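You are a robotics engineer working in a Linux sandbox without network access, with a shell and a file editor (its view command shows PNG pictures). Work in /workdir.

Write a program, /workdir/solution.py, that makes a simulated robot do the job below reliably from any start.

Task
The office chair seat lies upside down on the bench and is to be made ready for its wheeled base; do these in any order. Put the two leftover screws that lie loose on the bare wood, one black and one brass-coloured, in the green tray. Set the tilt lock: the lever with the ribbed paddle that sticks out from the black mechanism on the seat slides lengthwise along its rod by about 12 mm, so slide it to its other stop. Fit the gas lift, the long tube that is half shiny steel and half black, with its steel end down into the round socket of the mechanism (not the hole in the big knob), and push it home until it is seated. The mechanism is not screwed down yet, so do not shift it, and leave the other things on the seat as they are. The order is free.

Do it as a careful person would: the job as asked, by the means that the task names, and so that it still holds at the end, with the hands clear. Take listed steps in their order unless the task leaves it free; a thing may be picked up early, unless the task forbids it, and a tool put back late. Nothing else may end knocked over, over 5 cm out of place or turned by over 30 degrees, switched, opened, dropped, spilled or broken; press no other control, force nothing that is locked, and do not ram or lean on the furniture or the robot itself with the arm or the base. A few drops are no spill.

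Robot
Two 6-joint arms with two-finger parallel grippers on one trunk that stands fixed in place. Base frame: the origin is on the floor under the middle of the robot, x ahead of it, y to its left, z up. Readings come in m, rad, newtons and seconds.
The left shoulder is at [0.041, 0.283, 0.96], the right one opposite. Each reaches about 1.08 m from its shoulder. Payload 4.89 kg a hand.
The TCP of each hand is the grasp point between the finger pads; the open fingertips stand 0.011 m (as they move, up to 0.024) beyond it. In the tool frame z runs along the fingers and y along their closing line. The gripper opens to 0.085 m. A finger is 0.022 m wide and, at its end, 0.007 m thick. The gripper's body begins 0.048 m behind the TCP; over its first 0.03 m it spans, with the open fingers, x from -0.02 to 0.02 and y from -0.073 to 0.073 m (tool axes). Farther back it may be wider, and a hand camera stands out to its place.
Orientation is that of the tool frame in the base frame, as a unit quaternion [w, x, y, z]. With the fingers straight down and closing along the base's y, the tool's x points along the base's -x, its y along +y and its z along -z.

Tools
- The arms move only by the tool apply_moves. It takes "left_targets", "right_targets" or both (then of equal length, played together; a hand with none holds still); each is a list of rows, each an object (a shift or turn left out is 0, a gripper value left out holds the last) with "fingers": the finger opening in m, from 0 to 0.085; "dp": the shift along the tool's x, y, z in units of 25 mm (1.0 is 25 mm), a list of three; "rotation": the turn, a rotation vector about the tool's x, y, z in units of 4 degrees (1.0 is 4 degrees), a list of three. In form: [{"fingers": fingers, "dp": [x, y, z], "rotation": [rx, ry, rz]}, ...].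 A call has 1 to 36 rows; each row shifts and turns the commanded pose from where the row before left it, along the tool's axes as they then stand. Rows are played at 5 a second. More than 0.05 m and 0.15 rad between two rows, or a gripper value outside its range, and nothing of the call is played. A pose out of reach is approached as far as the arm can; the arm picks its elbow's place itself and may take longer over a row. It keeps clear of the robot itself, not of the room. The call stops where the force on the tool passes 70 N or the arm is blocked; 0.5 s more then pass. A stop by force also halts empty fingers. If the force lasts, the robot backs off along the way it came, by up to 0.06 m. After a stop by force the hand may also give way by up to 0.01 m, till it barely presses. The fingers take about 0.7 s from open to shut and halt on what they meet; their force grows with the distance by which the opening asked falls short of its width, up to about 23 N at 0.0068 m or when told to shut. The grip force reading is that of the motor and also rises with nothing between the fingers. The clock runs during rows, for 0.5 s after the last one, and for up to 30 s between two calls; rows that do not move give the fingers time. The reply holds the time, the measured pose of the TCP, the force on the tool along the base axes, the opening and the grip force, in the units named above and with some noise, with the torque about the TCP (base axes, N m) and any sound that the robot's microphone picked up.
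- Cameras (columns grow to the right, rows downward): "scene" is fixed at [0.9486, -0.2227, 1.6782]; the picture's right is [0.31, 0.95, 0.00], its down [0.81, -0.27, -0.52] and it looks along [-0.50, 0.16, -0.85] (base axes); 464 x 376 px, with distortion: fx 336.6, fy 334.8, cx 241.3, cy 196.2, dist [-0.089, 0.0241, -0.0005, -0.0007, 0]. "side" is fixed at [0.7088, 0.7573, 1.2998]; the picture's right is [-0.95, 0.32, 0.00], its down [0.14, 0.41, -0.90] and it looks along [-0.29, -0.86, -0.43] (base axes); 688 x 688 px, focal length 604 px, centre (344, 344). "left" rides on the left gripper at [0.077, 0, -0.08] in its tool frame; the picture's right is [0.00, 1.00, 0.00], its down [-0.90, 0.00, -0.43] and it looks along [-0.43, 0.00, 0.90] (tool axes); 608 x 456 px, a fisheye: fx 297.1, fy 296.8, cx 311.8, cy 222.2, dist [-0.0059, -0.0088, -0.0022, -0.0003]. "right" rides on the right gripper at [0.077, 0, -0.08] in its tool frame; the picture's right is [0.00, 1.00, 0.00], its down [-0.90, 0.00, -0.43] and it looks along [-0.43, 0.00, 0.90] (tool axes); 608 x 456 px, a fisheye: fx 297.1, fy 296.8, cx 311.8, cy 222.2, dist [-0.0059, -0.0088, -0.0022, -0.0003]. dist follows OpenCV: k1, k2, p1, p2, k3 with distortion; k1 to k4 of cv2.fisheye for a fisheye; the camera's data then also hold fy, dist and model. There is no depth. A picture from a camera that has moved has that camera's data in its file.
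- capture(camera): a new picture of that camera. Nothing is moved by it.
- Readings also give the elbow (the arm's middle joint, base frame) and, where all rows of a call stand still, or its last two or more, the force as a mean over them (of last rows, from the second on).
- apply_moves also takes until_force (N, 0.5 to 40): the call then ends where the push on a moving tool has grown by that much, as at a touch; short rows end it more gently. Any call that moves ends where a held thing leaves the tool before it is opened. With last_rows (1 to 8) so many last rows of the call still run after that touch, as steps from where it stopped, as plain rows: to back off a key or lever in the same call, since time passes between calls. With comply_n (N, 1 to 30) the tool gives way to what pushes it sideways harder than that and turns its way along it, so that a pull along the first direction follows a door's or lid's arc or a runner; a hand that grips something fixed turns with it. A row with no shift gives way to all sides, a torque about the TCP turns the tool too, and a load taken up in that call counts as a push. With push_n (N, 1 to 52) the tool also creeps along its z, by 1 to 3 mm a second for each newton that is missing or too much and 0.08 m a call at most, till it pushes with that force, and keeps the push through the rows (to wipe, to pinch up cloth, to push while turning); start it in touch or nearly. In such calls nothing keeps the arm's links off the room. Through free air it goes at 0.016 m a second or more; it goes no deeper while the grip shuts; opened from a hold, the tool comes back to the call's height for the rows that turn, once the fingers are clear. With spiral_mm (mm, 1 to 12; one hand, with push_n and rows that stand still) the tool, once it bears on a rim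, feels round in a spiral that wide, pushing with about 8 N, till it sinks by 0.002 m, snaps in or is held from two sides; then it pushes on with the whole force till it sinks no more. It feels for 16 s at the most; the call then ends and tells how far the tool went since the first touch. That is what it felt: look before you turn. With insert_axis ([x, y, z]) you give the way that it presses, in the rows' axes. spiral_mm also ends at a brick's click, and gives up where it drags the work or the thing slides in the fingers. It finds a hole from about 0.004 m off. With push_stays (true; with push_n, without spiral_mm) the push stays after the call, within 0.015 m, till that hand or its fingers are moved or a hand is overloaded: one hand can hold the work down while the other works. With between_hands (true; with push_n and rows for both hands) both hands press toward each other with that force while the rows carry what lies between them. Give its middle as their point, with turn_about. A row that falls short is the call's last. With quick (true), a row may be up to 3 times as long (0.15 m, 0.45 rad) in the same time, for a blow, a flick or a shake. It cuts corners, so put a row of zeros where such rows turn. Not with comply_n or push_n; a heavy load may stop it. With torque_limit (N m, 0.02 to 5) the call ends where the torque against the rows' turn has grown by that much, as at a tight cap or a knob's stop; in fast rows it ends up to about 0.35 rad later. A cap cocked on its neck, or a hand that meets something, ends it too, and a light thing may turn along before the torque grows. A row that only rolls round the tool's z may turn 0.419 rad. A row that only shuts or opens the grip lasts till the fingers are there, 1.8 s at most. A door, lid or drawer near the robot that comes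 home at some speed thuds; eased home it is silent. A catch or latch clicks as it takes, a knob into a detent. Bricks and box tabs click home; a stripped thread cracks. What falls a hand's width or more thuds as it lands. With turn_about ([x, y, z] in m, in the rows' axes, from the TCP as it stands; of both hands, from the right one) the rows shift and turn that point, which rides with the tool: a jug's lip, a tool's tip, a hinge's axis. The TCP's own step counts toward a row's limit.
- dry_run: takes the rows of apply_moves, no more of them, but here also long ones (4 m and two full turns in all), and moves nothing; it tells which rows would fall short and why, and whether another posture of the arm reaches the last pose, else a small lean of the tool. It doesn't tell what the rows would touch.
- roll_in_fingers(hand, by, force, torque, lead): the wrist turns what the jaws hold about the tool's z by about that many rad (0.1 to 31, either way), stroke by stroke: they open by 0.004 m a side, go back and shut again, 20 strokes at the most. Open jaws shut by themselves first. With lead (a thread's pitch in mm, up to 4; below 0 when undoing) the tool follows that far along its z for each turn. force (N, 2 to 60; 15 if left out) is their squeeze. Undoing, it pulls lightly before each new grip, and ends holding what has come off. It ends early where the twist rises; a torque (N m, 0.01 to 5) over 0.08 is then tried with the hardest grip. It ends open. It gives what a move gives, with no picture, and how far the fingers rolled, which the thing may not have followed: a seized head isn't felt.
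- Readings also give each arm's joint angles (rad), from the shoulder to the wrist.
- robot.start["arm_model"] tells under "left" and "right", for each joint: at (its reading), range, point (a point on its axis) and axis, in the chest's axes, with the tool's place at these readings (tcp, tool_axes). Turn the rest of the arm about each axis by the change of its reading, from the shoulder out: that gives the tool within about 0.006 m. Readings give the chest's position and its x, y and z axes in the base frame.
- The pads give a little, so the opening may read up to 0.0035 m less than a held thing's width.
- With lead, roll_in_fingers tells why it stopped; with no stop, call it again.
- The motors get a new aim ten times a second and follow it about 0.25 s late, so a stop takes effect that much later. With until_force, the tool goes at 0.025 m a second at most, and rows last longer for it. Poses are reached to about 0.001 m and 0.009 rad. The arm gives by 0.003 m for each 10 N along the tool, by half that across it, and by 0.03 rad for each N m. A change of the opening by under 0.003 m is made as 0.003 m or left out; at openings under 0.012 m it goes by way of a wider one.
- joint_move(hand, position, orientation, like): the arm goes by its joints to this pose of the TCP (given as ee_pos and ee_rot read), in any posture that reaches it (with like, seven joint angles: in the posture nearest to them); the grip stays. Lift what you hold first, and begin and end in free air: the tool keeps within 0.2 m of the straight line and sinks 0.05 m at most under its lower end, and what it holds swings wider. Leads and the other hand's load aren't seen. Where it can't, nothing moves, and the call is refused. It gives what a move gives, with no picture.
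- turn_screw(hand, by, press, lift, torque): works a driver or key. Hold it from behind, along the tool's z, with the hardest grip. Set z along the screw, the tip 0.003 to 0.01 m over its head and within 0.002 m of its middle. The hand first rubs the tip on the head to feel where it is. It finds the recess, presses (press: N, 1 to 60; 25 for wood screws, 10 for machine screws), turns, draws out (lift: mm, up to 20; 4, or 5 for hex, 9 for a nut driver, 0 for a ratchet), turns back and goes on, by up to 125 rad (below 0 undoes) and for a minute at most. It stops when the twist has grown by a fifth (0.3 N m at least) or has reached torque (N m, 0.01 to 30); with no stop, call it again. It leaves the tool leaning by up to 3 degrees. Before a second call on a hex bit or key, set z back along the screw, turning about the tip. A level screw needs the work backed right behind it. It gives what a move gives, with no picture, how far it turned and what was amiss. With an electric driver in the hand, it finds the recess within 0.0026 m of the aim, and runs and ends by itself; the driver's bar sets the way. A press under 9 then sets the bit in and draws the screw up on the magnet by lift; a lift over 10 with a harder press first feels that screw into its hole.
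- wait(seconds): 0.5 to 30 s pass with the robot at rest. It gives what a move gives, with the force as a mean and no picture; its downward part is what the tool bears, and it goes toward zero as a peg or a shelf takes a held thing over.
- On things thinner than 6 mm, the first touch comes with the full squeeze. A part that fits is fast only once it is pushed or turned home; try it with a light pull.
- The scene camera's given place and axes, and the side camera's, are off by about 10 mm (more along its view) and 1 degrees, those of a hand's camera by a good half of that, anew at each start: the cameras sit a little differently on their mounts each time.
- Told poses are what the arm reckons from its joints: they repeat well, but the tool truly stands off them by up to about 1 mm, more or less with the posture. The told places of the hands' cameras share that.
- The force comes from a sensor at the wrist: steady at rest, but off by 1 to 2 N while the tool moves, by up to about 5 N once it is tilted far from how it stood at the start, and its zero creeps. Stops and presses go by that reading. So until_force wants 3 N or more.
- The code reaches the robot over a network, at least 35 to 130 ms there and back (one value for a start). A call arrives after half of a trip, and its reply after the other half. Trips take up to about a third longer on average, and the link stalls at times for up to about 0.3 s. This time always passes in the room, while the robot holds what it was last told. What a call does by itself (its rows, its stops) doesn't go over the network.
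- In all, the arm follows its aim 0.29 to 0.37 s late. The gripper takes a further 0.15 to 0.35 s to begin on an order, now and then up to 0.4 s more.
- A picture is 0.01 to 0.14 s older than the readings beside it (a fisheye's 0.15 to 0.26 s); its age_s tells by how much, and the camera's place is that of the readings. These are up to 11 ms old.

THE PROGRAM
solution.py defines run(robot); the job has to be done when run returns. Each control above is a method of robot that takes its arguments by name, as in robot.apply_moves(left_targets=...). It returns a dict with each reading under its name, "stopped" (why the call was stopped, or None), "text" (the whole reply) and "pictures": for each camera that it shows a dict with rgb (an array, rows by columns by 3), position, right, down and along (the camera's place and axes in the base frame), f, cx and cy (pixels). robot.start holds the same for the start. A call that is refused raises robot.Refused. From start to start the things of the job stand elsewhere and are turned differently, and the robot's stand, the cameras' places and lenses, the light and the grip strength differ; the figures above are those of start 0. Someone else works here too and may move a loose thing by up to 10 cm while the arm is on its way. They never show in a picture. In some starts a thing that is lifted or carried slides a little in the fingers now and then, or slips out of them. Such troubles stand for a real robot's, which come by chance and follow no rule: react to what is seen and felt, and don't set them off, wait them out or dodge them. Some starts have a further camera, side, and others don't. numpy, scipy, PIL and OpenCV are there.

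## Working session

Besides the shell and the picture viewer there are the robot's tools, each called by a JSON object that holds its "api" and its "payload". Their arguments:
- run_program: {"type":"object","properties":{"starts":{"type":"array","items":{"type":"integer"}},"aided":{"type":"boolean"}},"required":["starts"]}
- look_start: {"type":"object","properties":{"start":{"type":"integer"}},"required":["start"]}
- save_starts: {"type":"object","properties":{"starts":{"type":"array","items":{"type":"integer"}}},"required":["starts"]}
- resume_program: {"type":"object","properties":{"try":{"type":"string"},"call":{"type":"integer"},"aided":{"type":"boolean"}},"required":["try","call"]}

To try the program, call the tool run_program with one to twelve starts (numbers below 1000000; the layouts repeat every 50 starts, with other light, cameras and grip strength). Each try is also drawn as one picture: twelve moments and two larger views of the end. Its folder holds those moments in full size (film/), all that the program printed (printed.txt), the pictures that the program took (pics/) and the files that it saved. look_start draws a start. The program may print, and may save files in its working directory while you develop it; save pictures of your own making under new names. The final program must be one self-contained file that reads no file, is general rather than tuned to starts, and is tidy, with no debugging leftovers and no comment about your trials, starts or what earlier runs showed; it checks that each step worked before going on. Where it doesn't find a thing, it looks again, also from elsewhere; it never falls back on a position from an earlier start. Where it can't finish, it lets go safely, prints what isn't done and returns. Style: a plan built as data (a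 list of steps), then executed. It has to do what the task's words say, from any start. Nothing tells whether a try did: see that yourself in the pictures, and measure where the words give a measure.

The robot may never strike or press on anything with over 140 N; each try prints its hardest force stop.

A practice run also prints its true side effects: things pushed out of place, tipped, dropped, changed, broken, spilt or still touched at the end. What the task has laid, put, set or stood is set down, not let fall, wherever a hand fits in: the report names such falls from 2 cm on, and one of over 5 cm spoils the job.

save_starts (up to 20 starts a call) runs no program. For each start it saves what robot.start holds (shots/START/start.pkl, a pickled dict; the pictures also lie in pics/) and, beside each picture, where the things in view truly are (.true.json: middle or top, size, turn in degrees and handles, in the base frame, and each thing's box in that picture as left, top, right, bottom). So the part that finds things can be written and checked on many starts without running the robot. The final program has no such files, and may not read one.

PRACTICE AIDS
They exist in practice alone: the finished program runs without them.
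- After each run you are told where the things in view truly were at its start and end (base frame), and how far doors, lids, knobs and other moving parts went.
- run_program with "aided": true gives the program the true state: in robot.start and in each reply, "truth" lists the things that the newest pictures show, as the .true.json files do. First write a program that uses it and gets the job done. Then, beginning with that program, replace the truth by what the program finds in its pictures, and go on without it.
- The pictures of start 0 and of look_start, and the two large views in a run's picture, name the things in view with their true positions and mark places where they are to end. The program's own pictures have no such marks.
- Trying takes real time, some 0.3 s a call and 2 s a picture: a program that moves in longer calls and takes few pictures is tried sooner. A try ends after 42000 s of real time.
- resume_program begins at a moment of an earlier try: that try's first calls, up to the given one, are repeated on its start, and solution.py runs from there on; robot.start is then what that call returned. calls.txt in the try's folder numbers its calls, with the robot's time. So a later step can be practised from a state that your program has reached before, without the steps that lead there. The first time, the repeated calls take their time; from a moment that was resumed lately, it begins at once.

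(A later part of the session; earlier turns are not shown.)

{"api": "run_program", "payload": {"starts": [22,25,30]}}

```text
start 22: the program ran to its end; ended at 430 s after 195 calls; force stops 0; side effects: none; picture: runs/057_start22/film.png
truly, at the start (base frame, m): extra long blackened cross-head screw middle [0.465, -0.035, 0.754], turned -90.0 degrees; green parts tray middle [0.326, -0.174, 0.762], turned 74.0 degrees; brass-coloured cross-head screw middle [0.389, 0.039, 0.764], turned -94.0 degrees; tilt housing middle [0.832, -0.053, 0.856], turned to -0.0 degrees (shut 0.0, open 14.0); left front armrest thread middle [0.625, 0.15, 0.79], slid to -0.0 (shut 0.0, open 0.0); cross-head screw middle [0.758, 0.14, 0.815], turned -90.0 degrees; gas lift sleeve middle [0.679, 0.266, 0.775], turned to 0.0 degrees (shut 0.0, open 360.0); gas lift middle [0.535, 0.266, 0.775], turned 90.0 degrees; scrap of clear wrapping film middle [0.616, -0.225, 0.83], its own corners [[0.596, -0.188, 0.825], [0.586, -0.257, 0.825], [0.635, -0.259, 0.825], [0.644, -0.201, 0.825]], 87% lying open; sliding end of the gas lift middle [0.73, 0.266, 0.775], slid to 0.0005 (shut 0.0, open 0.085); long cross-head screw middle [0.706, -0.008, 0.829], turned -37.0 degrees; cross-head screw middle [0.665, -0.265, 0.815], turned -90.0 degrees; cross-head screw middle [0.809, 0.063, 0.829], turned 62.0 degrees; cross-head screw middle [0.704, -0.031, 0.829], turned -62.0 degrees; cross-head screw middle [0.804, 0.042, 0.829], turned 18.0 degrees; tilt tension knob middle [0.79, -0.047, 0.911], turned to 360.0 degrees (shut 0.0, open 1080.0)
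truly, at the end (base frame, m): extra long blackened cross-head screw middle [0.553, -0.052, 0.754], turned -163.0 degrees; green parts tray middle [0.326, -0.174, 0.762], turned 74.0 degrees; brass-coloured cross-head screw middle [0.389, 0.039, 0.764], turned -94.0 degrees; tilt housing middle [0.832, -0.053, 0.856], turned to -0.0 degrees (shut 0.0, open 14.0); cross-head screw middle [0.574, 0.574, 0.758], turned 174.0 degrees; scrap of clear wrapping film middle [0.616, -0.225, 0.83], its own corners [[0.596, -0.188, 0.825], [0.586, -0.257, 0.825], [0.635, -0.259, 0.825], [0.644, -0.201, 0.825]], 87% lying open; cross-head screw middle [0.563, 0.6, 0.758], turned -82.0 degrees; cross-head screw middle [0.568, 0.624, 0.758], turned -126.0 degrees; red screw tray middle [0.58, 0.61, 0.762], turned -90.0 degrees; cross-head screw middle [0.601, 0.577, 0.758], turned -54.0 degrees; cross-head screw middle [0.563, 0.642, 0.758], turned -114.0 degrees; cross-head screw middle [0.592, 0.618, 0.758], turned 140.0 degrees; black screwdriver middle [0.693, -0.17, 0.838], turned -147.0 degrees; driver bit middle [0.69, 0.612, 0.77], turned to 0.0 degrees (shut 0.0, open 360.0); washer middle [0.568, 0.729, 0.755], turned -90.0 degrees; cross-head screw middle [0.665, -0.265, 0.815], turned -90.0 degrees
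truly, parts that move: tilt housing turns from 0 (shut) to 14 (open) degrees: -0 at the start, -0 to -0 on the way, -0 at the end; left front armrest thread slides from 0 (shut) to 0 (open) mm: -0 at the start, -0 to -0 on the way, -0 at the end; gas lift sleeve turns from 0 (shut) to 360 (open) degrees: 0 at the start, 0 to 0 on the way, 0 at the end; sliding end of the gas lift slides from 0 (shut) to 85 (open) mm: 0.5 at the start, 0.5 to 0.5 on the way, 0.5 at the end; tilt tension knob turns from 0 (shut) to 1080 (open) degrees: 360 at the start, 360 to 360 on the way, 360 at the end; height lever turns from 0 (shut) to 25 (open) degrees: -0 at the start, -0 to -0 on the way, -0 at the end; gas lift release pin slides from 0 (shut) to 7 (open) mm: -0 at the start, -0 to -0 on the way, -0 at the end; right bench drawer slides from 0 (shut) to 330 (open) mm: 0 at the start, 0 to 0 on the way, 0 at the end
None
staged at seat 0.07399999999999995
black: the fingers missed the black screw
black: the black screw is not to be seen in the tray
black: the black screw is not to be seen in the tray
black: the black screw is not to be seen in the tray
black: the black screw is not to be seen in the tray
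False

start 25: the program ran to its end; ended at 366 s after 161 calls; force stops 0; side effects: none; picture: runs/057_start25/film.png
truly, at the start (base frame, m): extra long blackened cross-head screw middle [0.465, -0.035, 0.754], turned -90.0 degrees; green parts tray middle [0.341, -0.205, 0.762], turned 40.0 degrees; brass-coloured cross-head screw middle [0.414, 0.198, 0.764], turned 170.0 degrees; tilt housing middle [0.832, -0.053, 0.856], turned to -0.0 degrees (shut 0.0, open 14.0); scrap of clear wrapping film middle [0.616, -0.225, 0.83], its own corners [[0.596, -0.188, 0.825], [0.586, -0.257, 0.825], [0.635, -0.259, 0.825], [0.644, -0.201, 0.825]], 87% lying open; black screwdriver middle [0.693, -0.17, 0.838], turned -147.0 degrees; cross-head screw middle [0.665, -0.265, 0.815], turned -90.0 degrees; tilt tension knob middle [0.79, -0.047, 0.911], turned to 360.0 degrees (shut 0.0, open 1080.0); washer middle [0.719, -0.049, 0.826], turned -90.0 degrees; cross-head screw middle [0.704, -0.031, 0.829], turned -62.0 degrees; cross-head screw middle [0.715, -0.037, 0.829], turned -78.0 degrees; cross-head screw middle [0.799, -0.274, 0.815], turned -90.0 degrees; long cross-head screw middle [0.706, -0.008, 0.829], turned -37.0 degrees; height lever middle [0.874, -0.265, 0.87], turned to -0.0 degrees (shut 0.0, open 25.0); gas lift middle [0.535, 0.266, 0.775], turned 90.0 degrees; cross-head screw middle [0.758, 0.14, 0.815], turned -90.0 degrees
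truly, at the end (base frame, m): extra long blackened cross-head screw middle [0.544, -0.035, 0.754], turned -17.0 degrees; green parts tray middle [0.341, -0.205, 0.762], turned 40.0 degrees; brass-coloured cross-head screw middle [0.414, 0.198, 0.764], turned 170.0 degrees; tilt housing middle [0.832, -0.053, 0.856], turned to -0.0 degrees (shut 0.0, open 14.0); scrap of clear wrapping film middle [0.616, -0.225, 0.83], its own corners [[0.596, -0.188, 0.825], [0.586, -0.257, 0.825], [0.635, -0.259, 0.825], [0.644, -0.201, 0.825]], 87% lying open; black screwdriver middle [0.693, -0.17, 0.838], turned -147.0 degrees; cross-head screw middle [0.665, -0.265, 0.815], turned -90.0 degrees; cross-head screw middle [0.704, -0.031, 0.829], turned -62.0 degrees; cross-head screw middle [0.715, -0.037, 0.829], turned -78.0 degrees; washer middle [0.719, -0.049, 0.826], turned -90.0 degrees; long cross-head screw middle [0.706, -0.008, 0.829], turned -37.0 degrees; cross-head screw middle [0.574, 0.574, 0.758], turned 174.0 degrees; cross-head screw middle [0.563, 0.6, 0.758], turned -82.0 degrees; cross-head screw middle [0.568, 0.624, 0.758], turned -126.0 degrees; red screw tray middle [0.58, 0.61, 0.762], turned -90.0 degrees; cross-head screw middle [0.601, 0.577, 0.758], turned -54.0 degrees
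truly, parts that move: tilt housing turns from 0 (shut) to 14 (open) degrees: -0 at the start, -0 to -0 on the way, -0 at the end; tilt tension knob turns from 0 (shut) to 1080 (open) degrees: 360 at the start, 360 to 360 on the way, 360 at the end; height lever turns from 0 (shut) to 25 (open) degrees: -0 at the start, -0 to -0 on the way, -0 at the end; gas lift sleeve turns from 0 (shut) to 360 (open) degrees: 0 at the start, 0 to 0 on the way, 0 at the end; sliding end of the gas lift slides from 0 (shut) to 85 (open) mm: 0.5 at the start, 0.5 to 0.5 on the way, 0.5 at the end; left front armrest thread slides from 0 (shut) to 0 (open) mm: -0 at the start, -0 to -0 on the way, -0 at the end; gas lift release pin slides from 0 (shut) to 7 (open) mm: -0 at the start, -0 to -0 on the way, -0 at the end; right bench drawer slides from 0 (shut) to 330 (open) mm: 0 at the start, 0 to 0 on the way, 0 at the end
None
staged at seat 0.07399999999999995
black: no hand fitted around the black screw
black: no hand fitted around the black screw
black: no hand fitted around the black screw
black: no hand fitted around the black screw
black: no hand fitted around the black screw
False

start 30: the program ran to its end; ended at 339 s after 152 calls; force stops 0; side effects: none; picture: runs/057_start30/film.png
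truly, at the start (base frame, m): extra long blackened cross-head screw middle [0.515, -0.035, 0.754], turned -90.0 degrees; green parts tray middle [0.344, -0.144, 0.762], turned -81.0 degrees; brass-coloured cross-head screw middle [0.427, 0.163, 0.764], turned 17.0 degrees; tilt housing middle [0.882, -0.053, 0.856], turned to -0.0 degrees (shut 0.0, open 14.0); scrap of clear wrapping film middle [0.666, -0.225, 0.83], its own corners [[0.646, -0.188, 0.825], [0.636, -0.257, 0.825], [0.685, -0.259, 0.825], [0.694, -0.201, 0.825]], 87% lying open; cross-head screw middle [0.715, -0.265, 0.815], turned -90.0 degrees; gas lift middle [0.585, 0.266, 0.775], turned 90.0 degrees; black screwdriver middle [0.743, -0.17, 0.838], turned -147.0 degrees; gas lift release pin middle [0.436, 0.266, 0.775], slid to -0.0 (shut 0.0, open 0.007); cross-head screw middle [0.849, -0.274, 0.815], turned -90.0 degrees; long cross-head screw middle [0.756, -0.008, 0.829], turned -37.0 degrees; height lever middle [0.924, -0.265, 0.87], turned to -0.0 degrees (shut 0.0, open 25.0); cross-head screw middle [0.754, -0.031, 0.829], turned -62.0 degrees; cross-head screw middle [0.808, 0.14, 0.815], turned -90.0 degrees; gas lift sleeve middle [0.729, 0.266, 0.775], turned to 0.0 degrees (shut 0.0, open 360.0); tilt tension knob middle [0.84, -0.047, 0.911], turned to 360.0 degrees (shut 0.0, open 1080.0)
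truly, at the end (base frame, m): extra long blackened cross-head screw middle [0.341, -0.128, 0.758], turned -4.0 degrees; green parts tray middle [0.344, -0.144, 0.762], turned -81.0 degrees; brass-coloured cross-head screw middle [0.427, 0.163, 0.764], turned 17.0 degrees; tilt housing middle [0.882, -0.053, 0.856], turned to -0.0 degrees (shut 0.0, open 14.0); scrap of clear wrapping film middle [0.666, -0.225, 0.83], its own corners [[0.646, -0.188, 0.825], [0.636, -0.257, 0.825], [0.685, -0.259, 0.825], [0.694, -0.201, 0.825]], 87% lying open; cross-head screw middle [0.624, 0.574, 0.758], turned 174.0 degrees; cross-head screw middle [0.613, 0.6, 0.758], turned -82.0 degrees; black screwdriver middle [0.743, -0.17, 0.838], turned -147.0 degrees; cross-head screw middle [0.618, 0.624, 0.758], turned -126.0 degrees; red screw tray middle [0.63, 0.61, 0.762], turned -90.0 degrees; cross-head screw middle [0.613, 0.642, 0.758], turned -114.0 degrees; cross-head screw middle [0.651, 0.577, 0.758], turned -54.0 degrees; cross-head screw middle [0.642, 0.618, 0.758], turned 140.0 degrees; right bench drawer middle [0.485, 0.079, 0.623], slid to 0.0 (shut 0.0, open 0.33); gas lift release pin middle [0.436, 0.266, 0.775], slid to -0.0 (shut 0.0, open 0.007); gas lift middle [0.585, 0.266, 0.775], turned 90.0 degrees
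truly, parts that move: tilt housing turns from 0 (shut) to 14 (open) degrees: -0 at the start, -0 to -0 on the way, -0 at the end; gas lift release pin slides from 0 (shut) to 7 (open) mm: -0 at the start, -0 to -0 on the way, -0 at the end; height lever turns from 0 (shut) to 25 (open) degrees: -0 at the start, -0 to -0 on the way, -0 at the end; gas lift sleeve turns from 0 (shut) to 360 (open) degrees: 0 at the start, 0 to 0 on the way, 0 at the end; tilt tension knob turns from 0 (shut) to 1080 (open) degrees: 360 at the start, 360 to 360 on the way, 360 at the end; sliding end of the gas lift slides from 0 (shut) to 85 (open) mm: 0.5 at the start, 0.5 to 0.5 on the way, 0.5 at the end; left front armrest thread slides from 0 (shut) to 0 (open) mm: -0 at the start, -0 to -0 on the way, -0 at the end; right bench drawer slides from 0 (shut) to 330 (open) mm: 0 at the start, 0 to 0 on the way, 0 at the end
None
staged at seat 0.06799999999999995
black: no hand fitted around the black screw
black: no hand fitted around the black screw
True
```

```bash
cd /workdir && for s in 22 25 30; do cut -c1-240 runs/057_start$s/log.txt | sed 's/^scene.*{black/scene black/' | head -24; echo; done; ls runs/057_start22/film runs/057_start22/pics | head -40
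```

```text
scene black:([0.4655 -0.035 0.755] 18 False 0.7255) brass:([0.3875 0.0385 0.776] 0 True 0.7253)}
stopped: stopped in row 13 (right hand): the force on the tool changed by as much as was asked; the commanded pose now lies on the row's line, as far along as the tool got 71.8 [0.4502 0.5493 1.029] [0.4655 -0.0346 0.7687] 0.0853 0.0605
touch [0.1 0.4 -6.498] [0.37 0.32 1.3]
gripped 0.0391 [-0.2 0.3 -1.098] [0.86 0.04 0.92]
== black
scene black:([0.5435 -0.036 0.7549] 90 False 0.5946) brass:([0.3875 0.0375 0.7759] 0 True 0.7147)}
drag (right 0 -30 -0.018)
stopped: stopped in row 14 (right hand): the force on the tool changed by as much as was asked; the commanded pose now lies on the row's line, as far along as the tool got 161.9 [0.4494 0.5209 1.08] [0.5199 -0.0364 0.7717] 0.0853 0.0598
touch [-18.68 -0.4 -5.735] [0.5 -0.7 1.74]
gripped 0 [-1.778 0.2 1.865] [-1.08 -0.39 4.71]
TROUBLE Trouble the fingers missed the black screw
== black
scene black:None brass:([0.3875 0.0385 0.7762] 0 True 0.6834)}
in tray black ([0.326 -0.174 0.7752] 73.4 0.9465) ([0.2759 -0.2164 0.7882] 0 True 0.06883)
TROUBLE Trouble the black screw is not to be seen in the tray
== black
scene black:None brass:([0.3875 0.0385 0.7761] 0 True 0.7206)}
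in tray black ([0.3245 -0.1755 0.7751] 73.4 0.9435) ([0.3038 -0.122 0.7881] 0 True 0.1076)
TROUBLE Trouble the black screw is not to be seen in the tray
== black
scene black:None brass:([0.389 0.0375 0.7762] 0 True 0.7019)}
in tray black ([0.326 -0.174 0.7752] 73.4 0.9478) ([0.3046 -0.1233 0.7882] 0 True 0.1801)
TROUBLE Trouble the black screw is not to be seen in the tray
== black

scene black:([0.4655 -0.036 0.7536] 18 False 0.7293) brass:([0.4145 0.198 0.7746] 0 True 0.7859)}
stopped: stopped in row 11 (right hand): the force on the tool changed by as much as was asked; the commanded pose now lies on the row's line, as far along as the tool got 68.1 [0.4507 0.5511 1.03] [0.4664 -0.0363 0.7691] 0.0851 0.0605
touch [1 -0.3 -4.745] [0.03 -0.01 0.89]
gripped 0.0392 [1.1 -0.5 1.056] [0.45 -0.18 0.19]
== black
scene black:([0.5465 -0.036 0.7533] 90 False 0.6206) brass:([0.4145 0.198 0.7743] 0 True 0.794)}
drag None
push tray None
TROUBLE Trouble no hand fitted around the black screw
== black
scene black:([0.546 -0.0365 0.7542] 90 False 0.6974) brass:([0.414 0.1975 0.7752] 0 True 0.7914)}
drag None
push tray None
TROUBLE Trouble no hand fitted around the black screw
== black
scene black:([0.5465 -0.035 0.7537] 90 False 0.642) brass:([0.4145 0.1975 0.7747] 0 True 0.7794)}
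drag None
push tray None
TROUBLE Trouble no hand fitted around the black screw
== black
scene black:([0.5465 -0.036 0.7535] 90 False 0.6429) brass:([0.4145 0.198 0.7745] 0 True 0.769)}
drag None
push tray None
TROUBLE Trouble no hand fitted around the black screw

scene black:([0.5145 -0.035 0.7549] 18 False 0.6988) brass:([0.4275 0.163 0.7759] 0 True 0.7532)}
stopped: stopped in row 13 (right hand): the force on the tool changed by as much as was asked; the commanded pose now lies on the row's line, as far along as the tool got 70.5 [0.4509 0.5512 1.03] [0.5148 -0.0343 0.7687] 0.0851 0.0604
touch [0.3 0.7 -6.371] [0.01 -0.08 0.08]
gripped 0.0393 [0.2 0.5 -0.6711] [-0.14 -0.13 -0.19]
== black
scene black:([0.5895 -0.0345 0.7546] 90 False 0.6031) brass:([0.4275 0.162 0.7756] 0 True 0.7516)}
drag None
push tray None
TROUBLE Trouble no hand fitted around the black screw
== black
scene black:([0.59 -0.035 0.755] 84 False 0.5851) brass:([0.4265 0.163 0.776] 0 True 0.7348)}
drag (right 0 -30 -0.018)
stopped: stopped in row 14 (right hand): the force on the tool changed by as much as was asked; the commanded pose now lies on the row's line, as far along as the tool got 217.7 [0.4493 0.5206 1.08] [0.5666 -0.0351 0.7718] 0.0851 0.0601
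touch [-18.38 -0.1 -5.634] [0.49 0.5 0.66]
gripped 0.0389 [-0.9781 0.2 -0.0343] [0.22 0.72 0.44]
dragged 0.0389 [0.65 0.58 0.02]
TROUBLE Trouble no hand fitted around the black screw
== black
scene black:([0.5445 -0.035 0.7549] 90 False 0.6631) brass:([0.4275 0.163 0.7759] 0 True 0.7387)}
close black (right 72 -30 0) ([0.5444 -0.0337 0.7549] 90 False 0.7829) [-0.1 1.3 0]
stopped: stopped in row 9 (right hand): the force on the tool changed by as much as was asked; the commanded pose now lies on the row's line, as far along as the tool got 313.7 [0.4498 0.5198 1.08] [0.543 -0.0394 0.7757] 0.0851 0.0304
touch [0.0709 -0.469 -1.675] [-0.2 0.75 1.55]
gripped 0.0056 [-0.0291 -0.769 -0.1746] [-0.31 0.49 1.74]
release [0.3413 -0.115 0.7921] 90 -1 4

runs/057_start22/film:
00_0s.png
01_21s.png
02_67s.png
03_83s.png
04_104s.png
05_145s.png
06_177s.png
07_210s.png
08_262s.png
09_311s.png
10_378s.png
11_430s.png

runs/057_start22/pics:
000_left.json
000_left.png
000_right.json
000_right.png
000_scene.json
000_scene.png
000_side.json
000_side.png
002_left.json
002_left.png
003_right.json
003_right.png
006_left.json
006_left.png
007_right.json
007_right.png
009_left.json
009_left.png
010_right.json
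010_right.png
013_left.json
013_left.png
014_right.json
014_right.png
017_left.json
```

```bash
cd /workdir && python3 dev/build.py final && python3 dev/lint.py; cp solution.py v/sol_final_058.py; cp -r src v/src_058; cat src/a_head.py src/h_lift.py src/i_plan.py | grep -v '^ *log('
```

```text
1483 lines
unused top: ['run']
unused methods: []
attrs only stored: []
misses unused [] undefined ['pairs', 'views']
fit unused [] undefined ['views', 'boxes', 'evidence', 'darkness']
long lines []
triple blanks 0 trailing ws 0
suspects [(209, 'self.log = np.log(self.rgb.astype(np.float32) + 6)'), (1471, 'print(f"{step.what}: {mishap}")'), (1483, 'print("not done: " + "; ".join(undone) if undone else "all done")')]
comments ['# ---------------------------------------------------------------- motion', '# ---------------------------------------------------------------- cameras', '# ---------------------------------------------------------------- finding things', '# ---------------------------------------------------------------- finding the mechanism', '# ---------------------------------------------------------------- the bench and its free room', '# ---------------------------------------------------------------- the job: looking', '# Where both hands stop to take pictures of the whole bench: x, y, z, yaw, lean.', '# ---------------------------------------------------------------- the job: screws', '# ---------------------------------------------------------------- the job: gas lift and tilt lock', '# ---------------------------------------------------------------- the plan']
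"""Make an upturned office chair seat ready for its base: stow two screws, fit the gas lift, set the tilt lock."""
import itertools
from collections import namedtuple
from contextlib import suppress
from functools import partial

import cv2
import numpy as np
from scipy import ndimage
from scipy.optimize import least_squares
from scipy.spatial.transform import Rotation

HANDS = ("left", "right")
UP = np.array([0.0, 0.0, 1.0])


class Trouble(Exception):
    """A step could not be carried out as meant."""


# ---------------------------------------------------------------- the job: gas lift and tilt lock

LIFT_WEIGHT, GRIP_ON_SLEEVE, GRIP_LEAN = 9.7, 0.022, 20
SLEEVE_OPENING, STEEL_OPENING = 0.07, 0.046
TIP_HOVER, BORE_DEPTH = 0.045, 0.031
SEAT_CROSSING = (-0.17, 0.24, -0.01)
PECKS = [0 * UP] + [0.0013 * heading(angle) for angle in (60, 240, 120, 300, 0, 180)]


class Fitting:
    """The left hand brings the gas lift by its sleeve and then holds the mechanism down through it; the right one does the rest."""

    def __init__(self, place):
        self.place = place
        self.arms = place.arms
        self.mechanism = None
        self.tip = self.axis = None
        self.hemmed_in = False
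        self.hanging = 0.0
        self.lever_start = None

    def on_mechanism(self, x, y, z):
        """A point given in the mechanism's axes, from the middle of the socket's rim."""
        return self.mechanism.at + turn(UP, self.mechanism.angle) @ [x, y, z]

    def tip_place(self):
        place, rot = self.arms.pose("left")
        return place + rot @ self.tip

    def depth(self):
        return self.mechanism.at[2] - self.tip_place()[2]

    def push(self):
        """How hard the left hand pushes the lift down, beyond letting it rest by its weight."""
        return self.arms.force("left")[2] - self.hanging - LIFT_WEIGHT

    def upright_pose(self, tip):
        """The left hand's pose that holds the lift plumb with its lower end at tip."""
        rot = tool(self.mechanism.angle - 31, GRIP_LEAN - 90)
        rot = Rotation.align_vectors([UP], [rot @ self.axis])[0].as_matrix() @ rot
        return tip - rot @ self.tip, rot

    def follow(self, slid):
        """Allow for the lift having slid that far along its axis in the fingers."""
        self.tip = self.tip + self.axis * slid
        self.place.load.way_back[:] = [(place - rot @ self.axis * slid, rot) for place, rot in self.place.load.way_back]

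    def check_held(self, resting=False):
        """See that the sleeve is in the fingers, and follow the lift if it has slid along in them; tells by how much."""
        if abs(self.arms.width("left") - 2 * SLEEVE_RADIUS) > 0.006:
            raise Trouble("the gas lift's sleeve is not in the fingers")
        axis = self.arms.pose("left")[1] @ self.axis
        slid, score = find_shoulder(self.place.look("left"), self.tip_place() + axis * STEEL_LENGTH, axis)
        if score < 0.25 + 0.2 * axis[2] or resting and slid > -0.02:
            if axis[2] > 0.99:
                self.sound_bench()
            raise Trouble("the gas lift is not seen to be held near its middle")
        if abs(slid) > 0.005:
            self.follow(slid)
        return slid

    def sound_bench(self):
        """Take the upright lift high back to where it was stood up, and feel there how far it hangs out of the fingers."""
        spare = STEEL_LENGTH + SLEEVE_LENGTH + self.tip @ self.axis
        way = [self.arms.pose("left")] + self.place.way_back()
        self.arms.go("left", *[(place + UP * spare, rot) for place, rot in way if (rot @ self.axis)[2] > 0.99], stride=0.025, swing=0.1)
        if self.arms.feel("left", UP * (self.place.scene.bench - self.tip_place()[2] - 0.02), 4):
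            self.follow(self.place.scene.bench - self.tip_place()[2])

    def stand_in_socket(self):
        hindrance = self.place.carry(self.pick(), swing=0.1)
        self.check_held()
        if hindrance:
            raise Trouble(f"the gas lift did not come upright ({hindrance})")
        for point in self.way_over_seat(self.tip_place()) + [self.on_mechanism(0, 0, TIP_HOVER)]:
            self.bring(point)
        for _ in range(3):
            self.line_up()
            if any(self.enter(offset) for offset in PECKS):
                self.place.load = None
                return
            self.arms.go("left", self.upright_pose(self.on_mechanism(0, 0, TIP_HOVER)), stride=0.01)
        raise Trouble("the gas lift does not enter the socket")

    @staticmethod
    def grasp_pose(lift):
        return lift.at + heading(lift.angle) * GRIP_ON_SLEEVE, tool(wrap(lift.angle), GRIP_LEAN)

    def ways_upright(self, lift, grasp):
        """Paths that stand the lift up over the strip of bench that it lay on, first those from which a fall would end there."""
        axis, shares = heading(lift.angle), np.linspace(0.25, 1, 4)
        start = lift.at - axis * STEEL_LENGTH
        swing = yaw_of(self.upright_pose(start)[1]) - wrap(lift.angle)
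        for advance, swung in itertools.product((0.06, 0.11, 0.16, 0.22, 0.3), (0 * shares, shares ** 2, shares)):
            rots = [turn(UP, swing * part) @ turn(heading(lift.angle - 90), 90 * share) @ grasp[1] for share, part in zip(shares, swung)]
            yield [(start + axis * advance * share - rot @ self.tip, rot) for share, rot in zip(shares, rots)]

    def way_over_seat(self, tip):
        """The points that take the lift's lower end from tip low over the seat, to the side of the socket that is free of the knob."""
        edge = self.on_mechanism(*SEAT_CROSSING)
        return [at_height(tip, edge[2]), edge, self.on_mechanism(0, 0.12, TIP_HOVER)]

    def choose_way(self):
        """A way to stand the lift up, if the hand has room to take its sleeve and to follow one."""
        scene = self.place.scene
        room, hand, grasp = scene.room("lift"), hand_points(SLEEVE_OPENING), self.grasp_pose(scene.lift)
        if self.hemmed_in or clearance(room, hand, [grasp]) < 0.001:
            return None
        self.axis = grasp[1].T @ heading(scene.lift.angle)
        self.tip = -self.axis * (STEEL_LENGTH + GRIP_ON_SLEEVE)
        core = self.tip + np.linspace(0, STEEL_LENGTH + SLEEVE_LENGTH, 30)[:, None] * self.axis
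        for path in self.ways_upright(scene.lift, grasp):
            poses = poses_along(path, 0.015, 0.1)
            onward = [self.upright_pose(point) for point in self.way_over_seat(path[-1][0] + path[-1][1] @ self.tip)]
            if (clearance(room, core, poses) > STEEL_RADIUS and clearance(room, hand, poses) > 0.003
                    and self.arms.can_follow("left", self.place.way_to("left", grasp) + [grasp] + path + onward)):
                return [(grasp[0] + UP * 0.01, grasp[1])] + path
        return None

    def choose_drag(self):
        """A free place to take the steel, as near the sleeve as may be, and a shift from there onto bare wood."""
        scene = self.place.scene
        lift, room, narrow, wide = scene.lift, scene.room("lift"), hand_points(STEEL_OPENING), hand_points(SLEEVE_OPENING)
        axis, side = heading(lift.angle), heading(lift.angle + 90)
        options = []
        for station, lean, across in itertools.product(np.arange(0.03, 0.19, 0.015), (0, -20), (0.06, -0.06, 0.09, -0.09)):
            pose, moved = (lift.at - axis * station + UP * 0.009, tool(wrap(lift.angle), lean)), lift._replace(at=lift.at + side * across)
            free = clearance(room, narrow, [(pose[0] + side * part, pose[1]) for part in np.linspace(0, across, 5)])
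            bare = scene.is_bare(moved.at + np.linspace(-STEEL_LENGTH, SLEEVE_LENGTH, 40)[:, None] * axis).mean()
            gained = min(clearance(room, wide, [self.grasp_pose(moved)]), 0.015)
            if free > 0.004 and bare > 0.8 and gained > 0.004:
                options.append((station + abs(across) - 5 * (min(free, 0.012) + gained) - bare, pose, side * across))
        for _, pose, shift in sorted(options, key=lambda option: option[0])[:10]:
            if self.arms.can_follow("left", self.place.way_to("left", pose) + [pose, (pose[0] + shift, pose[1])]):
                return pose, shift
        return None

    def take(self, pose, opening, radius):
        """See from above that the lift still lies there, and shut the fingers on its part of that radius, and on nothing else."""
        scene = self.place.scene
        view = self.place.look("left", *self.place.way_to("left", self.grasp_pose(scene.lift)), opening=WIDE_OPEN)
        lift = find_lift([view], around(scene.lift.at, 0.3), scene.bench)
        if lift.score < 0.28 or np.linalg.norm(lift.at - scene.lift.at) > 0.008 or abs(wrap(lift.angle - scene.lift.angle)) > 5:
            raise Trouble("the gas lift is no longer where it was")
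        self.arms.go("left", self.place.above(pose, HOVER_HEIGHT - 0.005), opening=opening)
        self.hemmed_in = radius == SLEEVE_RADIUS
        if self.place.lower("left", pose, 0.1, 0.005) > 0.004:
            raise Trouble("something is in the way to the gas lift")
        self.arms.grip(["left"], 0.0)
        self.place.load = Load("left", [pose], opening)
        if not -0.005 < self.arms.width("left") - 2 * radius < 0.0016:
            raise Trouble("what is in the fingers is not just the gas lift")
        self.hemmed_in = False

    def draw_clear(self):
        """Drag the lift by its steel, away from whatever leaves the hand no room."""
        self.hemmed_in = False
        drag = self.choose_drag()
        if not drag:
            raise Trouble("there is no room to take the gas lift")
        pose, shift = drag
        self.take(pose, STEEL_OPENING, STEEL_RADIUS)
        self.arms.feel("left", shift, 15)
        self.place.load.way_back[:] = [self.arms.pose("left")]
        self.place.put_back()

    def pick(self):
        """Take the lift off the bench by its sleeve; gives the path that stands it up."""
        for _ in range(3):
            scene = self.place.current_scene()
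            if not (scene.lift and scene.mechanism):
                raise Trouble("the gas lift or the mechanism is not to be seen")
            self.mechanism = scene.mechanism
            self.place.park("right")
            path = self.choose_way()
            if path:
                self.take(self.grasp_pose(scene.lift), SLEEVE_OPENING, SLEEVE_RADIUS)
                if abs(self.check_held()) > 0.012:
                    raise Trouble("the gas lift is not held where it was meant to be")
                return path
            self.draw_clear()
        raise Trouble("there is no room to stand the gas lift up")

    def bring(self, point):
        """Take the upright lift's lower end to the point; where it slides down onto something, stop, raise it and go on."""
        for _ in range(4):
            self.hanging = self.arms.force("left")[2]
            hindrance = self.place.carry([self.upright_pose(point)], swing=0.1, until_force=6)
            slid = self.check_held(resting=self.push() > -LIFT_WEIGHT / 2)
            if not hindrance:
                return
            self.arms.shift(["left"], UP * (0.005 - slid))
        raise Trouble(f"the gas lift did not get to the socket ({hindrance})")

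    def socket_views(self):
        yaws = sorted(self.mechanism.angle + np.array([37, 86]), key=lambda yaw: abs(yaw - yaw_of(self.arms.pose("right")[1])))
        return [self.place.look("right", facing(self.on_mechanism(0, 0, 0.055), 0.24, yaw, -36), opening=WIDE_OPEN) for yaw in yaws]

    def sight_lift(self):
        """See the tube and the socket together from two sides, so that the camera's own errors drop out."""
        views = self.socket_views()
        self.check_held()
        tip, axis, score = find_tube(views, self.tip_place())
        rims = [find_socket(view, self.mechanism.at) for view in views]
        if score < 0.15 or min(rim.score for rim in rims) < 0.25:
            raise Trouble("the gas lift's end and the socket are not to be seen together")
        sides = np.array([np.cross(UP, view.place - rim.at) for view, rim in zip(views, rims)] + [UP])
        socket = np.linalg.solve(sides, [side @ rim.at for side, rim in zip(sides, rims + rims[:1])])
        place, rot = self.arms.pose("left")
        self.mechanism, self.tip, self.axis = self.mechanism._replace(at=socket), rot.T @ (tip - place), rot.T @ axis

    def line_up(self):
        for _ in range(4):
            self.sight_lift()
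            off = np.linalg.norm((self.tip_place() - self.mechanism.at)[:2])
            lean = np.linalg.norm((self.arms.pose("left")[1] @ self.axis)[:2])
            if off < 0.005 and lean < 0.02:
                break
            self.arms.go("left", self.upright_pose(self.on_mechanism(0, 0, TIP_HOVER)), stride=0.01, swing=0.04)
        self.arms.go("left", self.upright_pose(self.on_mechanism(0, 0, 0.004)), stride=0.008, swing=0.04)
        self.hanging = self.arms.force("left")[2]

    def enter(self, offset):
        """Lower the lift that much off the socket's middle; tells whether it went down the bore."""
        for _ in range(4):
            miss = self.mechanism.at + offset - self.tip_place()
            if np.linalg.norm(miss[:2]) < 0.0003 and abs(miss[2]) < 0.005:
                break
            self.arms.shift(["left"], miss, 0.004)
        self.arms.feel("left", UP * -(BORE_DEPTH + 0.035), 4, 0.002)
        self.check_held()
        if self.depth() > 0.02:
            return True
        self.arms.shift(["left"], UP * self.depth(), 0.004)
        return False

    def press(self, force, most=0.016):
        """Bring the left hand's push on the lift to that force."""
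        gone = 0.0
        for _ in range(12):
            step = np.clip((force - self.push()) / 2500, -0.003, 0.003)
            if abs(force - self.push()) < 1.5 or abs(gone + step) > most:
                break
            self.arms.shift(["left"], UP * -step)
            gone += step

    def push_home(self):
        """With the lift resting in the bore, the right hand takes the steel and both push until it snaps in."""
        self.press(2)
        rot = tool(self.mechanism.angle + 86, -60)
        steel = self.on_mechanism(0, 0, 0.097)
        before = steel - rot[:, 2] * 0.08, rot
        self.arms.go("right", before, opening=0.055)
        self.arms.go("right", (steel, rot), stride=0.015)
        unloaded = self.arms.force("right")
        self.arms.snapped = False
        self.arms.grip(["right"], 0.0)
        if abs(self.arms.width("right") - 2 * STEEL_RADIUS) < 0.005:
            for _ in range(16):
                if self.arms.snapped or self.push() + (self.arms.force("right") - unloaded)[2] > 46:
                    break
                self.arms.shift(HANDS, UP * -0.001)
        self.arms.grip(["right"], 0.055)
        self.arms.go("right", before, stride=0.02)
        self.press(0)
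        self.press(-LIFT_WEIGHT - 5, most=0.011)
        fast = self.push() < -LIFT_WEIGHT - 3
        self.press(0)
        if not fast:
            raise Trouble("the gas lift is not fast in the socket")

    def rod_pose(self, hub, rod_bearing):
        """The right hand's pose on the rod next to the hub, leaning away from the paddle."""
        axis = heading(rod_bearing)
        rot = turn(axis, -18) @ tool(rod_bearing)
        return hub + axis * 0.02 - rot[:, 2] * 0.008, rot

    def sight_lever(self):
        """The lever, and how far it stands from the middle of its travel toward the mechanism."""
        halfway = self.on_mechanism(*HUB_HALFWAY)
        place, rot = self.rod_pose(halfway, self.mechanism.angle + 88)
        lever = find_lever(self.place.look("right", (place - rot[:, 2] * 0.1, rot), opening=0.06), self.mechanism)
        if lever.score < 0.1:
            raise Trouble("the lever is not to be seen")
        return lever, (lever.at - halfway) @ heading(self.mechanism.angle + 90)

    def slide_lever(self):
        lever, before = self.sight_lever()
        if self.lever_start is None:
            self.lever_start = before
        sign = -np.sign(self.lever_start)
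        way, left_to_go = sign * heading(self.mechanism.angle + 90), LEVER_TRAVEL - sign * (before - self.lever_start)
        self.press(15)
        place, rot = self.rod_pose(lever.at, lever.angle)
        self.arms.go("right", (place - rot[:, 2] * 0.04, rot), opening=0.036)
        self.arms.feel("right", rot[:, 2] * 0.04, 4)
        unloaded = self.arms.force("right")
        self.arms.grip(["right"], 0.0)
        gripped = self.arms.place("right")
        for _ in range(24 if abs(self.arms.width("right") - 2 * ROD_RADIUS) < 0.004 else 0):
            self.arms.shift(["right"], way * 0.001)
            gone, force = (self.arms.place("right") - gripped) @ way, (unloaded - self.arms.force("right")) @ way
            if force > (6 if gone > left_to_go - 0.002 else 18):
                break
        self.arms.grip(["right"], 0.036)
        self.press(0)
        if sign * (self.sight_lever()[1] - self.lever_start) < LEVER_TRAVEL - 0.002:
            raise Trouble("the lever has not reached its other stop")

    def back_off(self):
        """Draw the right hand back if it is at the mechanism, and ease the left hand's push."""
        place, rot = self.arms.pose("right")
        if self.arms.width("right") < 0.035:
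            self.arms.grip(["right"], self.arms.width("right") + 0.028)
        if self.arms.width("right") < WIDE_OPEN - 0.01:
            self.arms.travel({"right": [(place - rot[:, 2] * 0.08, rot)]}, stride=0.02)
        self.ease()

    def ease(self):
        if self.arms.width("left") < WIDE_OPEN - 0.01:
            self.press(0)

    def let_go(self):
        """Take the left hand off the lift, and see that the lift stays plumb."""
        self.ease()
        self.arms.grip(["left"], WIDE_OPEN)
        place, rot = self.arms.pose("left")
        away = np.linalg.norm((place - self.mechanism.at)[:2])
        self.arms.go("left", (place - rot[:, 2] * (0.14 - away), rot), stride=0.02)
        _, axis, score = find_tube(self.socket_views(), self.mechanism.at)
        if score < 0.15 or np.linalg.norm(axis[:2]) > np.radians(2.5):
            raise Trouble("the gas lift is not seen to stand plumb")


# ---------------------------------------------------------------- the plan

Step = namedtuple("Step", "what do recover tries after", defaults=[None])


def make_plan(place):
    screws, fitting = Screws(place), Fitting(place)
    standing = "stand the gas lift in the socket"
    return [
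        Step("put the black screw in the tray", partial(screws.stow, "black"), place.put_back, 8),
        Step("put the brass screw in the tray", partial(screws.stow, "brass"), place.put_back, 8),
        Step(standing, fitting.stand_in_socket, place.put_back, 7),
        Step("push the gas lift home", fitting.push_home, fitting.back_off, 4, after=standing),
        Step("slide the tilt lock", fitting.slide_lever, fitting.back_off, 3, after=standing),
        Step("let go of the gas lift", fitting.let_go, fitting.back_off, 2, after=standing),
        Step("take the right hand away", partial(place.park, "right"), place.arms.rest, 2),
        Step("take the left hand away", partial(place.park, "left"), place.arms.rest, 2),
    ]


def carry_out(step, mishaps):
    """Try the step until its own checks pass; tells whether they did."""
    for _ in range(step.tries):
        try:
            step.do()
            return True
        except mishaps as mishap:
            print(f"{step.what}: {mishap}")
            with suppress(*mishaps):
                step.recover()
    return False


def run(robot):
    mishaps = (Trouble, robot.Refused, ValueError, IndexError, cv2.error)
    undone = []
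    for step in make_plan(Workplace(robot)):
        if step.after in undone or not carry_out(step, mishaps):
            undone.append(step.what)
    print("not done: " + "; ".join(undone) if undone else "all done")
```

```bash
cd /workdir && grep -n '#' solution.py | cut -c1-200; grep -n -i -E 'start[ _]?[0-9]|trial|run [0-9]|earlier|practice|truth|open\(|pickle|debug|log\(' solution.py | head; grep -n 'print(' solution.py
```

```text
21:# ---------------------------------------------------------------- motion
166:# ---------------------------------------------------------------- cameras
308:# ---------------------------------------------------------------- finding things
492:# ---------------------------------------------------------------- finding the mechanism
632:# ---------------------------------------------------------------- the bench and its free room
753:# ---------------------------------------------------------------- the job: looking
755:# Where both hands stop to take pictures of the whole bench: x, y, z, yaw, lean.
867:# ---------------------------------------------------------------- the job: screws
1110:# ---------------------------------------------------------------- the job: gas lift and tilt lock
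1444:# ---------------------------------------------------------------- the plan
209:        self.log = np.log(self.rgb.astype(np.float32) + 6)
1471:            print(f"{step.what}: {mishap}")
1483:    print("not done: " + "; ".join(undone) if undone else "all done")
```

{"api": "run_program", "payload": {"starts": [7003,7114,7225,7336,7447,7508,7619,7730,7841,7942,8016,8127]}}

```text
start 7003: the program ran to its end; ended at 300 s after 150 calls; force stops 0; side effects: none; picture: runs/058_start7003/film.png
truly, at the start (base frame, m): extra long blackened cross-head screw middle [0.515, -0.085, 0.754], turned -90.0 degrees; green parts tray middle [0.396, -0.143, 0.762], turned 91.0 degrees; brass-coloured cross-head screw middle [0.61, 0.169, 0.764], turned 20.0 degrees; tilt housing middle [0.882, -0.103, 0.856], turned to -0.0 degrees (shut 0.0, open 14.0); scrap of clear wrapping film middle [0.666, -0.275, 0.83], its own corners [[0.646, -0.238, 0.825], [0.636, -0.307, 0.825], [0.685, -0.309, 0.825], [0.694, -0.251, 0.825]], 87% lying open; cross-head screw middle [0.715, -0.315, 0.815], turned -90.0 degrees; gas lift middle [0.585, 0.216, 0.775], turned 90.0 degrees; gas lift release pin middle [0.436, 0.216, 0.775], slid to -0.0 (shut 0.0, open 0.007); black screwdriver middle [0.743, -0.22, 0.838], turned -147.0 degrees; gas lift sleeve middle [0.729, 0.216, 0.775], turned to 0.0 degrees (shut 0.0, open 360.0); height lever middle [0.924, -0.315, 0.87], turned to -0.0 degrees (shut 0.0, open 25.0); cross-head screw middle [0.808, 0.09, 0.815], turned -90.0 degrees; sliding end of the gas lift middle [0.78, 0.216, 0.775], slid to 0.0005 (shut 0.0, open 0.085); tilt tension knob middle [0.84, -0.097, 0.911], turned to 360.0 degrees (shut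 0.0, open 1080.0); long cross-head screw middle [0.756, -0.058, 0.829], turned -37.0 degrees; washer middle [0.769, -0.099, 0.826], turned -90.0 degrees
truly, at the end (base frame, m): extra long blackened cross-head screw middle [0.397, -0.123, 0.758], turned -108.0 degrees; green parts tray middle [0.396, -0.143, 0.762], turned 91.0 degrees; brass-coloured cross-head screw middle [0.404, -0.162, 0.758], turned 67.0 degrees; tilt lock slide of the height lever middle [0.943, -0.048, 0.861], slid to 0.012 (shut 0.0, open 0.012); tilt housing middle [0.881, -0.103, 0.856], turned to -0.0 degrees (shut 0.0, open 14.0); red screw tray middle [0.63, 0.56, 0.762], turned -90.0 degrees; scrap of clear wrapping film middle [0.665, -0.275, 0.83], its own corners [[0.646, -0.238, 0.825], [0.636, -0.307, 0.825], [0.685, -0.309, 0.825], [0.694, -0.251, 0.825]], 87% lying open; driver bit middle [0.74, 0.562, 0.77], turned to 0.0 degrees (shut 0.0, open 360.0)
truly, parts that move: tilt housing turns from 0 (shut) to 14 (open) degrees: -0 at the start, -0 to -0 on the way, -0 at the end; gas lift release pin slides from 0 (shut) to 7 (open) mm: -0 at the start, -0 to -0 on the way, -0 at the end; gas lift sleeve turns from 0 (shut) to 360 (open) degrees: 0 at the start, -0.1 to 0.1 on the way, 0.1 at the end; height lever turns from 0 (shut) to 25 (open) degrees: -0 at the start, -0 to -0 on the way, -0 at the end; sliding end of the gas lift slides from 0 (shut) to 85 (open) mm: 0.5 at the start, 0.3 to 1 on the way, 0.9 at the end; tilt tension knob turns from 0 (shut) to 1080 (open) degrees: 360 at the start, 360 to 360 on the way, 360 at the end; left front armrest thread slides from 0 (shut) to 0 (open) mm: -0 at the start, -0 to -0 on the way, -0 at the end; right bench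 drawer slides from 0 (shut) to 330 (open) mm: 0 at the start, 0 to 0 on the way, 0 at the end
all done

start 7114: the program ran to its end; ended at 539 s after 271 calls; force stops 0; side effects: none; picture: runs/058_start7114/film.png
truly, at the start (base frame, m): extra long blackened cross-head screw middle [0.465, 0.015, 0.754], turned -90.0 degrees; green parts tray middle [0.403, -0.106, 0.762], turned -113.0 degrees; brass-coloured cross-head screw middle [0.509, -0.071, 0.764], turned 140.0 degrees; tilt housing middle [0.832, -0.003, 0.856], turned to -0.0 degrees (shut 0.0, open 14.0); cross-head screw middle [0.665, -0.215, 0.815], turned -90.0 degrees; scrap of clear wrapping film middle [0.616, -0.175, 0.83], its own corners [[0.596, -0.138, 0.825], [0.586, -0.207, 0.825], [0.635, -0.209, 0.825], [0.644, -0.151, 0.825]], 87% lying open; cross-head screw middle [0.799, -0.224, 0.815], turned -90.0 degrees; height lever middle [0.874, -0.215, 0.87], turned to -0.0 degrees (shut 0.0, open 25.0); black screwdriver middle [0.693, -0.12, 0.838], turned -147.0 degrees; left front armrest thread middle [0.625, 0.2, 0.79], slid to -0.0 (shut 0.0, open 0.0); long cross-head screw middle [0.706, 0.042, 0.829], turned -37.0 degrees; tilt tension knob middle [0.79, 0.003, 0.911], turned to 360.0 degrees (shut 0.0, open 1080.0); cross-head screw middle [0.704, 0.019, 0.829], turned -62.0 degrees; cross-head screw middle [0.715, 0.013, 0.829], turned -78.0 degrees; cross-head screw middle [0.758, 0.19, 0.815], turned -90.0 degrees; gas lift middle [0.535, 0.316, 0.775], turned 90.0 degrees
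truly, at the end (base frame, m): extra long blackened cross-head screw middle [0.411, -0.089, 0.758], turned -92.0 degrees; green parts tray middle [0.403, -0.106, 0.762], turned -113.0 degrees; brass-coloured cross-head screw middle [0.404, -0.125, 0.759], turned 91.0 degrees; tilt lock slide of the height lever middle [0.893, 0.052, 0.861], slid to 0.012 (shut 0.0, open 0.012); tilt housing middle [0.832, -0.003, 0.856], turned to -0.0 degrees (shut 0.0, open 14.0)
truly, parts that move: tilt housing turns from 0 (shut) to 14 (open) degrees: -0 at the start, -0 to -0 on the way, -0 at the end; height lever turns from 0 (shut) to 25 (open) degrees: -0 at the start, -0 to -0 on the way, -0 at the end; left front armrest thread slides from 0 (shut) to 0 (open) mm: -0 at the start, -0 to -0 on the way, -0 at the end; tilt tension knob turns from 0 (shut) to 1080 (open) degrees: 360 at the start, 360 to 360 on the way, 360 at the end; gas lift sleeve turns from 0 (shut) to 360 (open) degrees: 0 at the start, -0.1 to 0.1 on the way, -0.1 at the end; gas lift release pin slides from 0 (shut) to 7 (open) mm: -0 at the start, -0 to -0 on the way, -0 at the end; right bench drawer slides from 0 (shut) to 330 (open) mm: 0 at the start, 0 to 0 on the way, 0 at the end; front left plate thread slides from 0 (shut) to 0 (open) mm: -0 at the start, -0 to -0 on the way, -0 at the end
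stand the gas lift in the socket: the gas lift's sleeve is not in the fingers
stand the gas lift in the socket: the gas lift's sleeve is not in the fingers
all done

start 7225: the program ran to its end; ended at 300 s after 157 calls; force stops 0; side effects: none; picture: runs/058_start7225/film.png
truly, at the start (base frame, m): extra long blackened cross-head screw middle [0.465, -0.035, 0.754], turned -90.0 degrees; green parts tray middle [0.341, -0.205, 0.762], turned 40.0 degrees; brass-coloured cross-head screw middle [0.414, 0.198, 0.764], turned 170.0 degrees; tilt housing middle [0.832, -0.053, 0.856], turned to -0.0 degrees (shut 0.0, open 14.0); scrap of clear wrapping film middle [0.616, -0.225, 0.83], its own corners [[0.596, -0.188, 0.825], [0.586, -0.257, 0.825], [0.635, -0.259, 0.825], [0.644, -0.201, 0.825]], 87% lying open; cross-head screw middle [0.665, -0.265, 0.815], turned -90.0 degrees; gas lift middle [0.535, 0.266, 0.775], turned 90.0 degrees; black screwdriver middle [0.693, -0.17, 0.838], turned -147.0 degrees; gas lift sleeve middle [0.679, 0.266, 0.775], turned to 0.0 degrees (shut 0.0, open 360.0); cross-head screw middle [0.758, 0.14, 0.815], turned -90.0 degrees; sliding end of the gas lift middle [0.73, 0.266, 0.775], slid to 0.0005 (shut 0.0, open 0.085); long cross-head screw middle [0.706, -0.008, 0.829], turned -37.0 degrees; height lever middle [0.874, -0.265, 0.87], turned to -0.0 degrees (shut 0.0, open 25.0); tilt tension knob middle [0.79, -0.047, 0.911], turned to 360.0 degrees (shut 0.0, open 1080.0); cross-head screw middle [0.704, -0.031, 0.829], turned -62.0 degrees; cross-head screw middle [0.715, -0.037, 0.829], turned -78.0 degrees
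truly, at the end (base frame, m): extra long blackened cross-head screw middle [0.356, -0.19, 0.758], turned -93.0 degrees; green parts tray middle [0.341, -0.205, 0.762], turned 40.0 degrees; brass-coloured cross-head screw middle [0.334, -0.223, 0.759], turned -71.0 degrees; tilt lock slide of the height lever middle [0.894, 0.002, 0.861], slid to 0.012 (shut 0.0, open 0.012); tilt housing middle [0.833, -0.052, 0.856], turned to -0.0 degrees (shut 0.0, open 14.0); cross-head screw middle [0.574, 0.574, 0.758], turned 174.0 degrees; red screw tray middle [0.58, 0.61, 0.762], turned -90.0 degrees; scrap of clear wrapping film middle [0.615, -0.225, 0.83], its own corners [[0.595, -0.188, 0.825], [0.585, -0.256, 0.825], [0.635, -0.259, 0.825], [0.643, -0.2, 0.825]], 87% lying open
truly, parts that move: tilt housing turns from 0 (shut) to 14 (open) degrees: -0 at the start, -0 to -0 on the way, -0 at the end; gas lift sleeve turns from 0 (shut) to 360 (open) degrees: 0 at the start, -0.1 to 0.1 on the way, 0.1 at the end; sliding end of the gas lift slides from 0 (shut) to 85 (open) mm: 0.5 at the start, 0 to 1 on the way, 0.7 at the end; height lever turns from 0 (shut) to 25 (open) degrees: -0 at the start, -0 to -0 on the way, -0 at the end; tilt tension knob turns from 0 (shut) to 1080 (open) degrees: 360 at the start, 360 to 360 on the way, 360 at the end; left front armrest thread slides from 0 (shut) to 0 (open) mm: -0 at the start, -0 to -0 on the way, -0 at the end; tilt lock slide of the height lever slides from 0 (shut) to 12 (open) mm: 0 at the start, 0 to 12 on the way, 12 at the end; gas lift release pin slides from 0 (shut) to 7 (open) mm: -0 at the start, -0 to -0 on the way, -0 at the end
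all done

start 7336: the program ran to its end; ended at 313 s after 160 calls; force stops 0; side effects: none; picture: runs/058_start7336/film.png
truly, at the start (base frame, m): extra long blackened cross-head screw middle [0.465, 0.015, 0.754], turned -90.0 degrees; green parts tray middle [0.34, -0.051, 0.762], turned -125.0 degrees; brass-coloured cross-head screw middle [0.493, 0.145, 0.764], turned -17.0 degrees; tilt housing middle [0.832, -0.003, 0.856], turned to -0.0 degrees (shut 0.0, open 14.0); gas lift middle [0.535, 0.316, 0.775], turned 90.0 degrees; scrap of clear wrapping film middle [0.616, -0.175, 0.83], its own corners [[0.596, -0.138, 0.825], [0.586, -0.207, 0.825], [0.635, -0.209, 0.825], [0.644, -0.151, 0.825]], 87% lying open; gas lift sleeve middle [0.679, 0.316, 0.775], turned to 0.0 degrees (shut 0.0, open 360.0); black screwdriver middle [0.693, -0.12, 0.838], turned -147.0 degrees; cross-head screw middle [0.665, -0.215, 0.815], turned -90.0 degrees; cross-head screw middle [0.758, 0.19, 0.815], turned -90.0 degrees; sliding end of the gas lift middle [0.73, 0.316, 0.775], slid to 0.0005 (shut 0.0, open 0.085); long cross-head screw middle [0.706, 0.042, 0.829], turned -37.0 degrees; tilt tension knob middle [0.79, 0.003, 0.911], turned to 360.0 degrees (shut 0.0, open 1080.0); cross-head screw middle [0.704, 0.019, 0.829], turned -62.0 degrees; cross-head screw middle [0.809, 0.113, 0.829], turned 62.0 degrees; cross-head screw middle [0.715, 0.013, 0.829], turned -78.0 degrees
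truly, at the end (base frame, m): extra long blackened cross-head screw middle [0.351, -0.035, 0.758], turned -93.0 degrees; green parts tray middle [0.34, -0.051, 0.762], turned -125.0 degrees; brass-coloured cross-head screw middle [0.334, -0.071, 0.758], turned 44.0 degrees; tilt housing middle [0.832, -0.003, 0.856], turned to -0.0 degrees (shut 0.0, open 14.0); red screw tray middle [0.58, 0.66, 0.762], turned -90.0 degrees; driver bit middle [0.69, 0.662, 0.77], turned to 0.0 degrees (shut 0.0, open 360.0)
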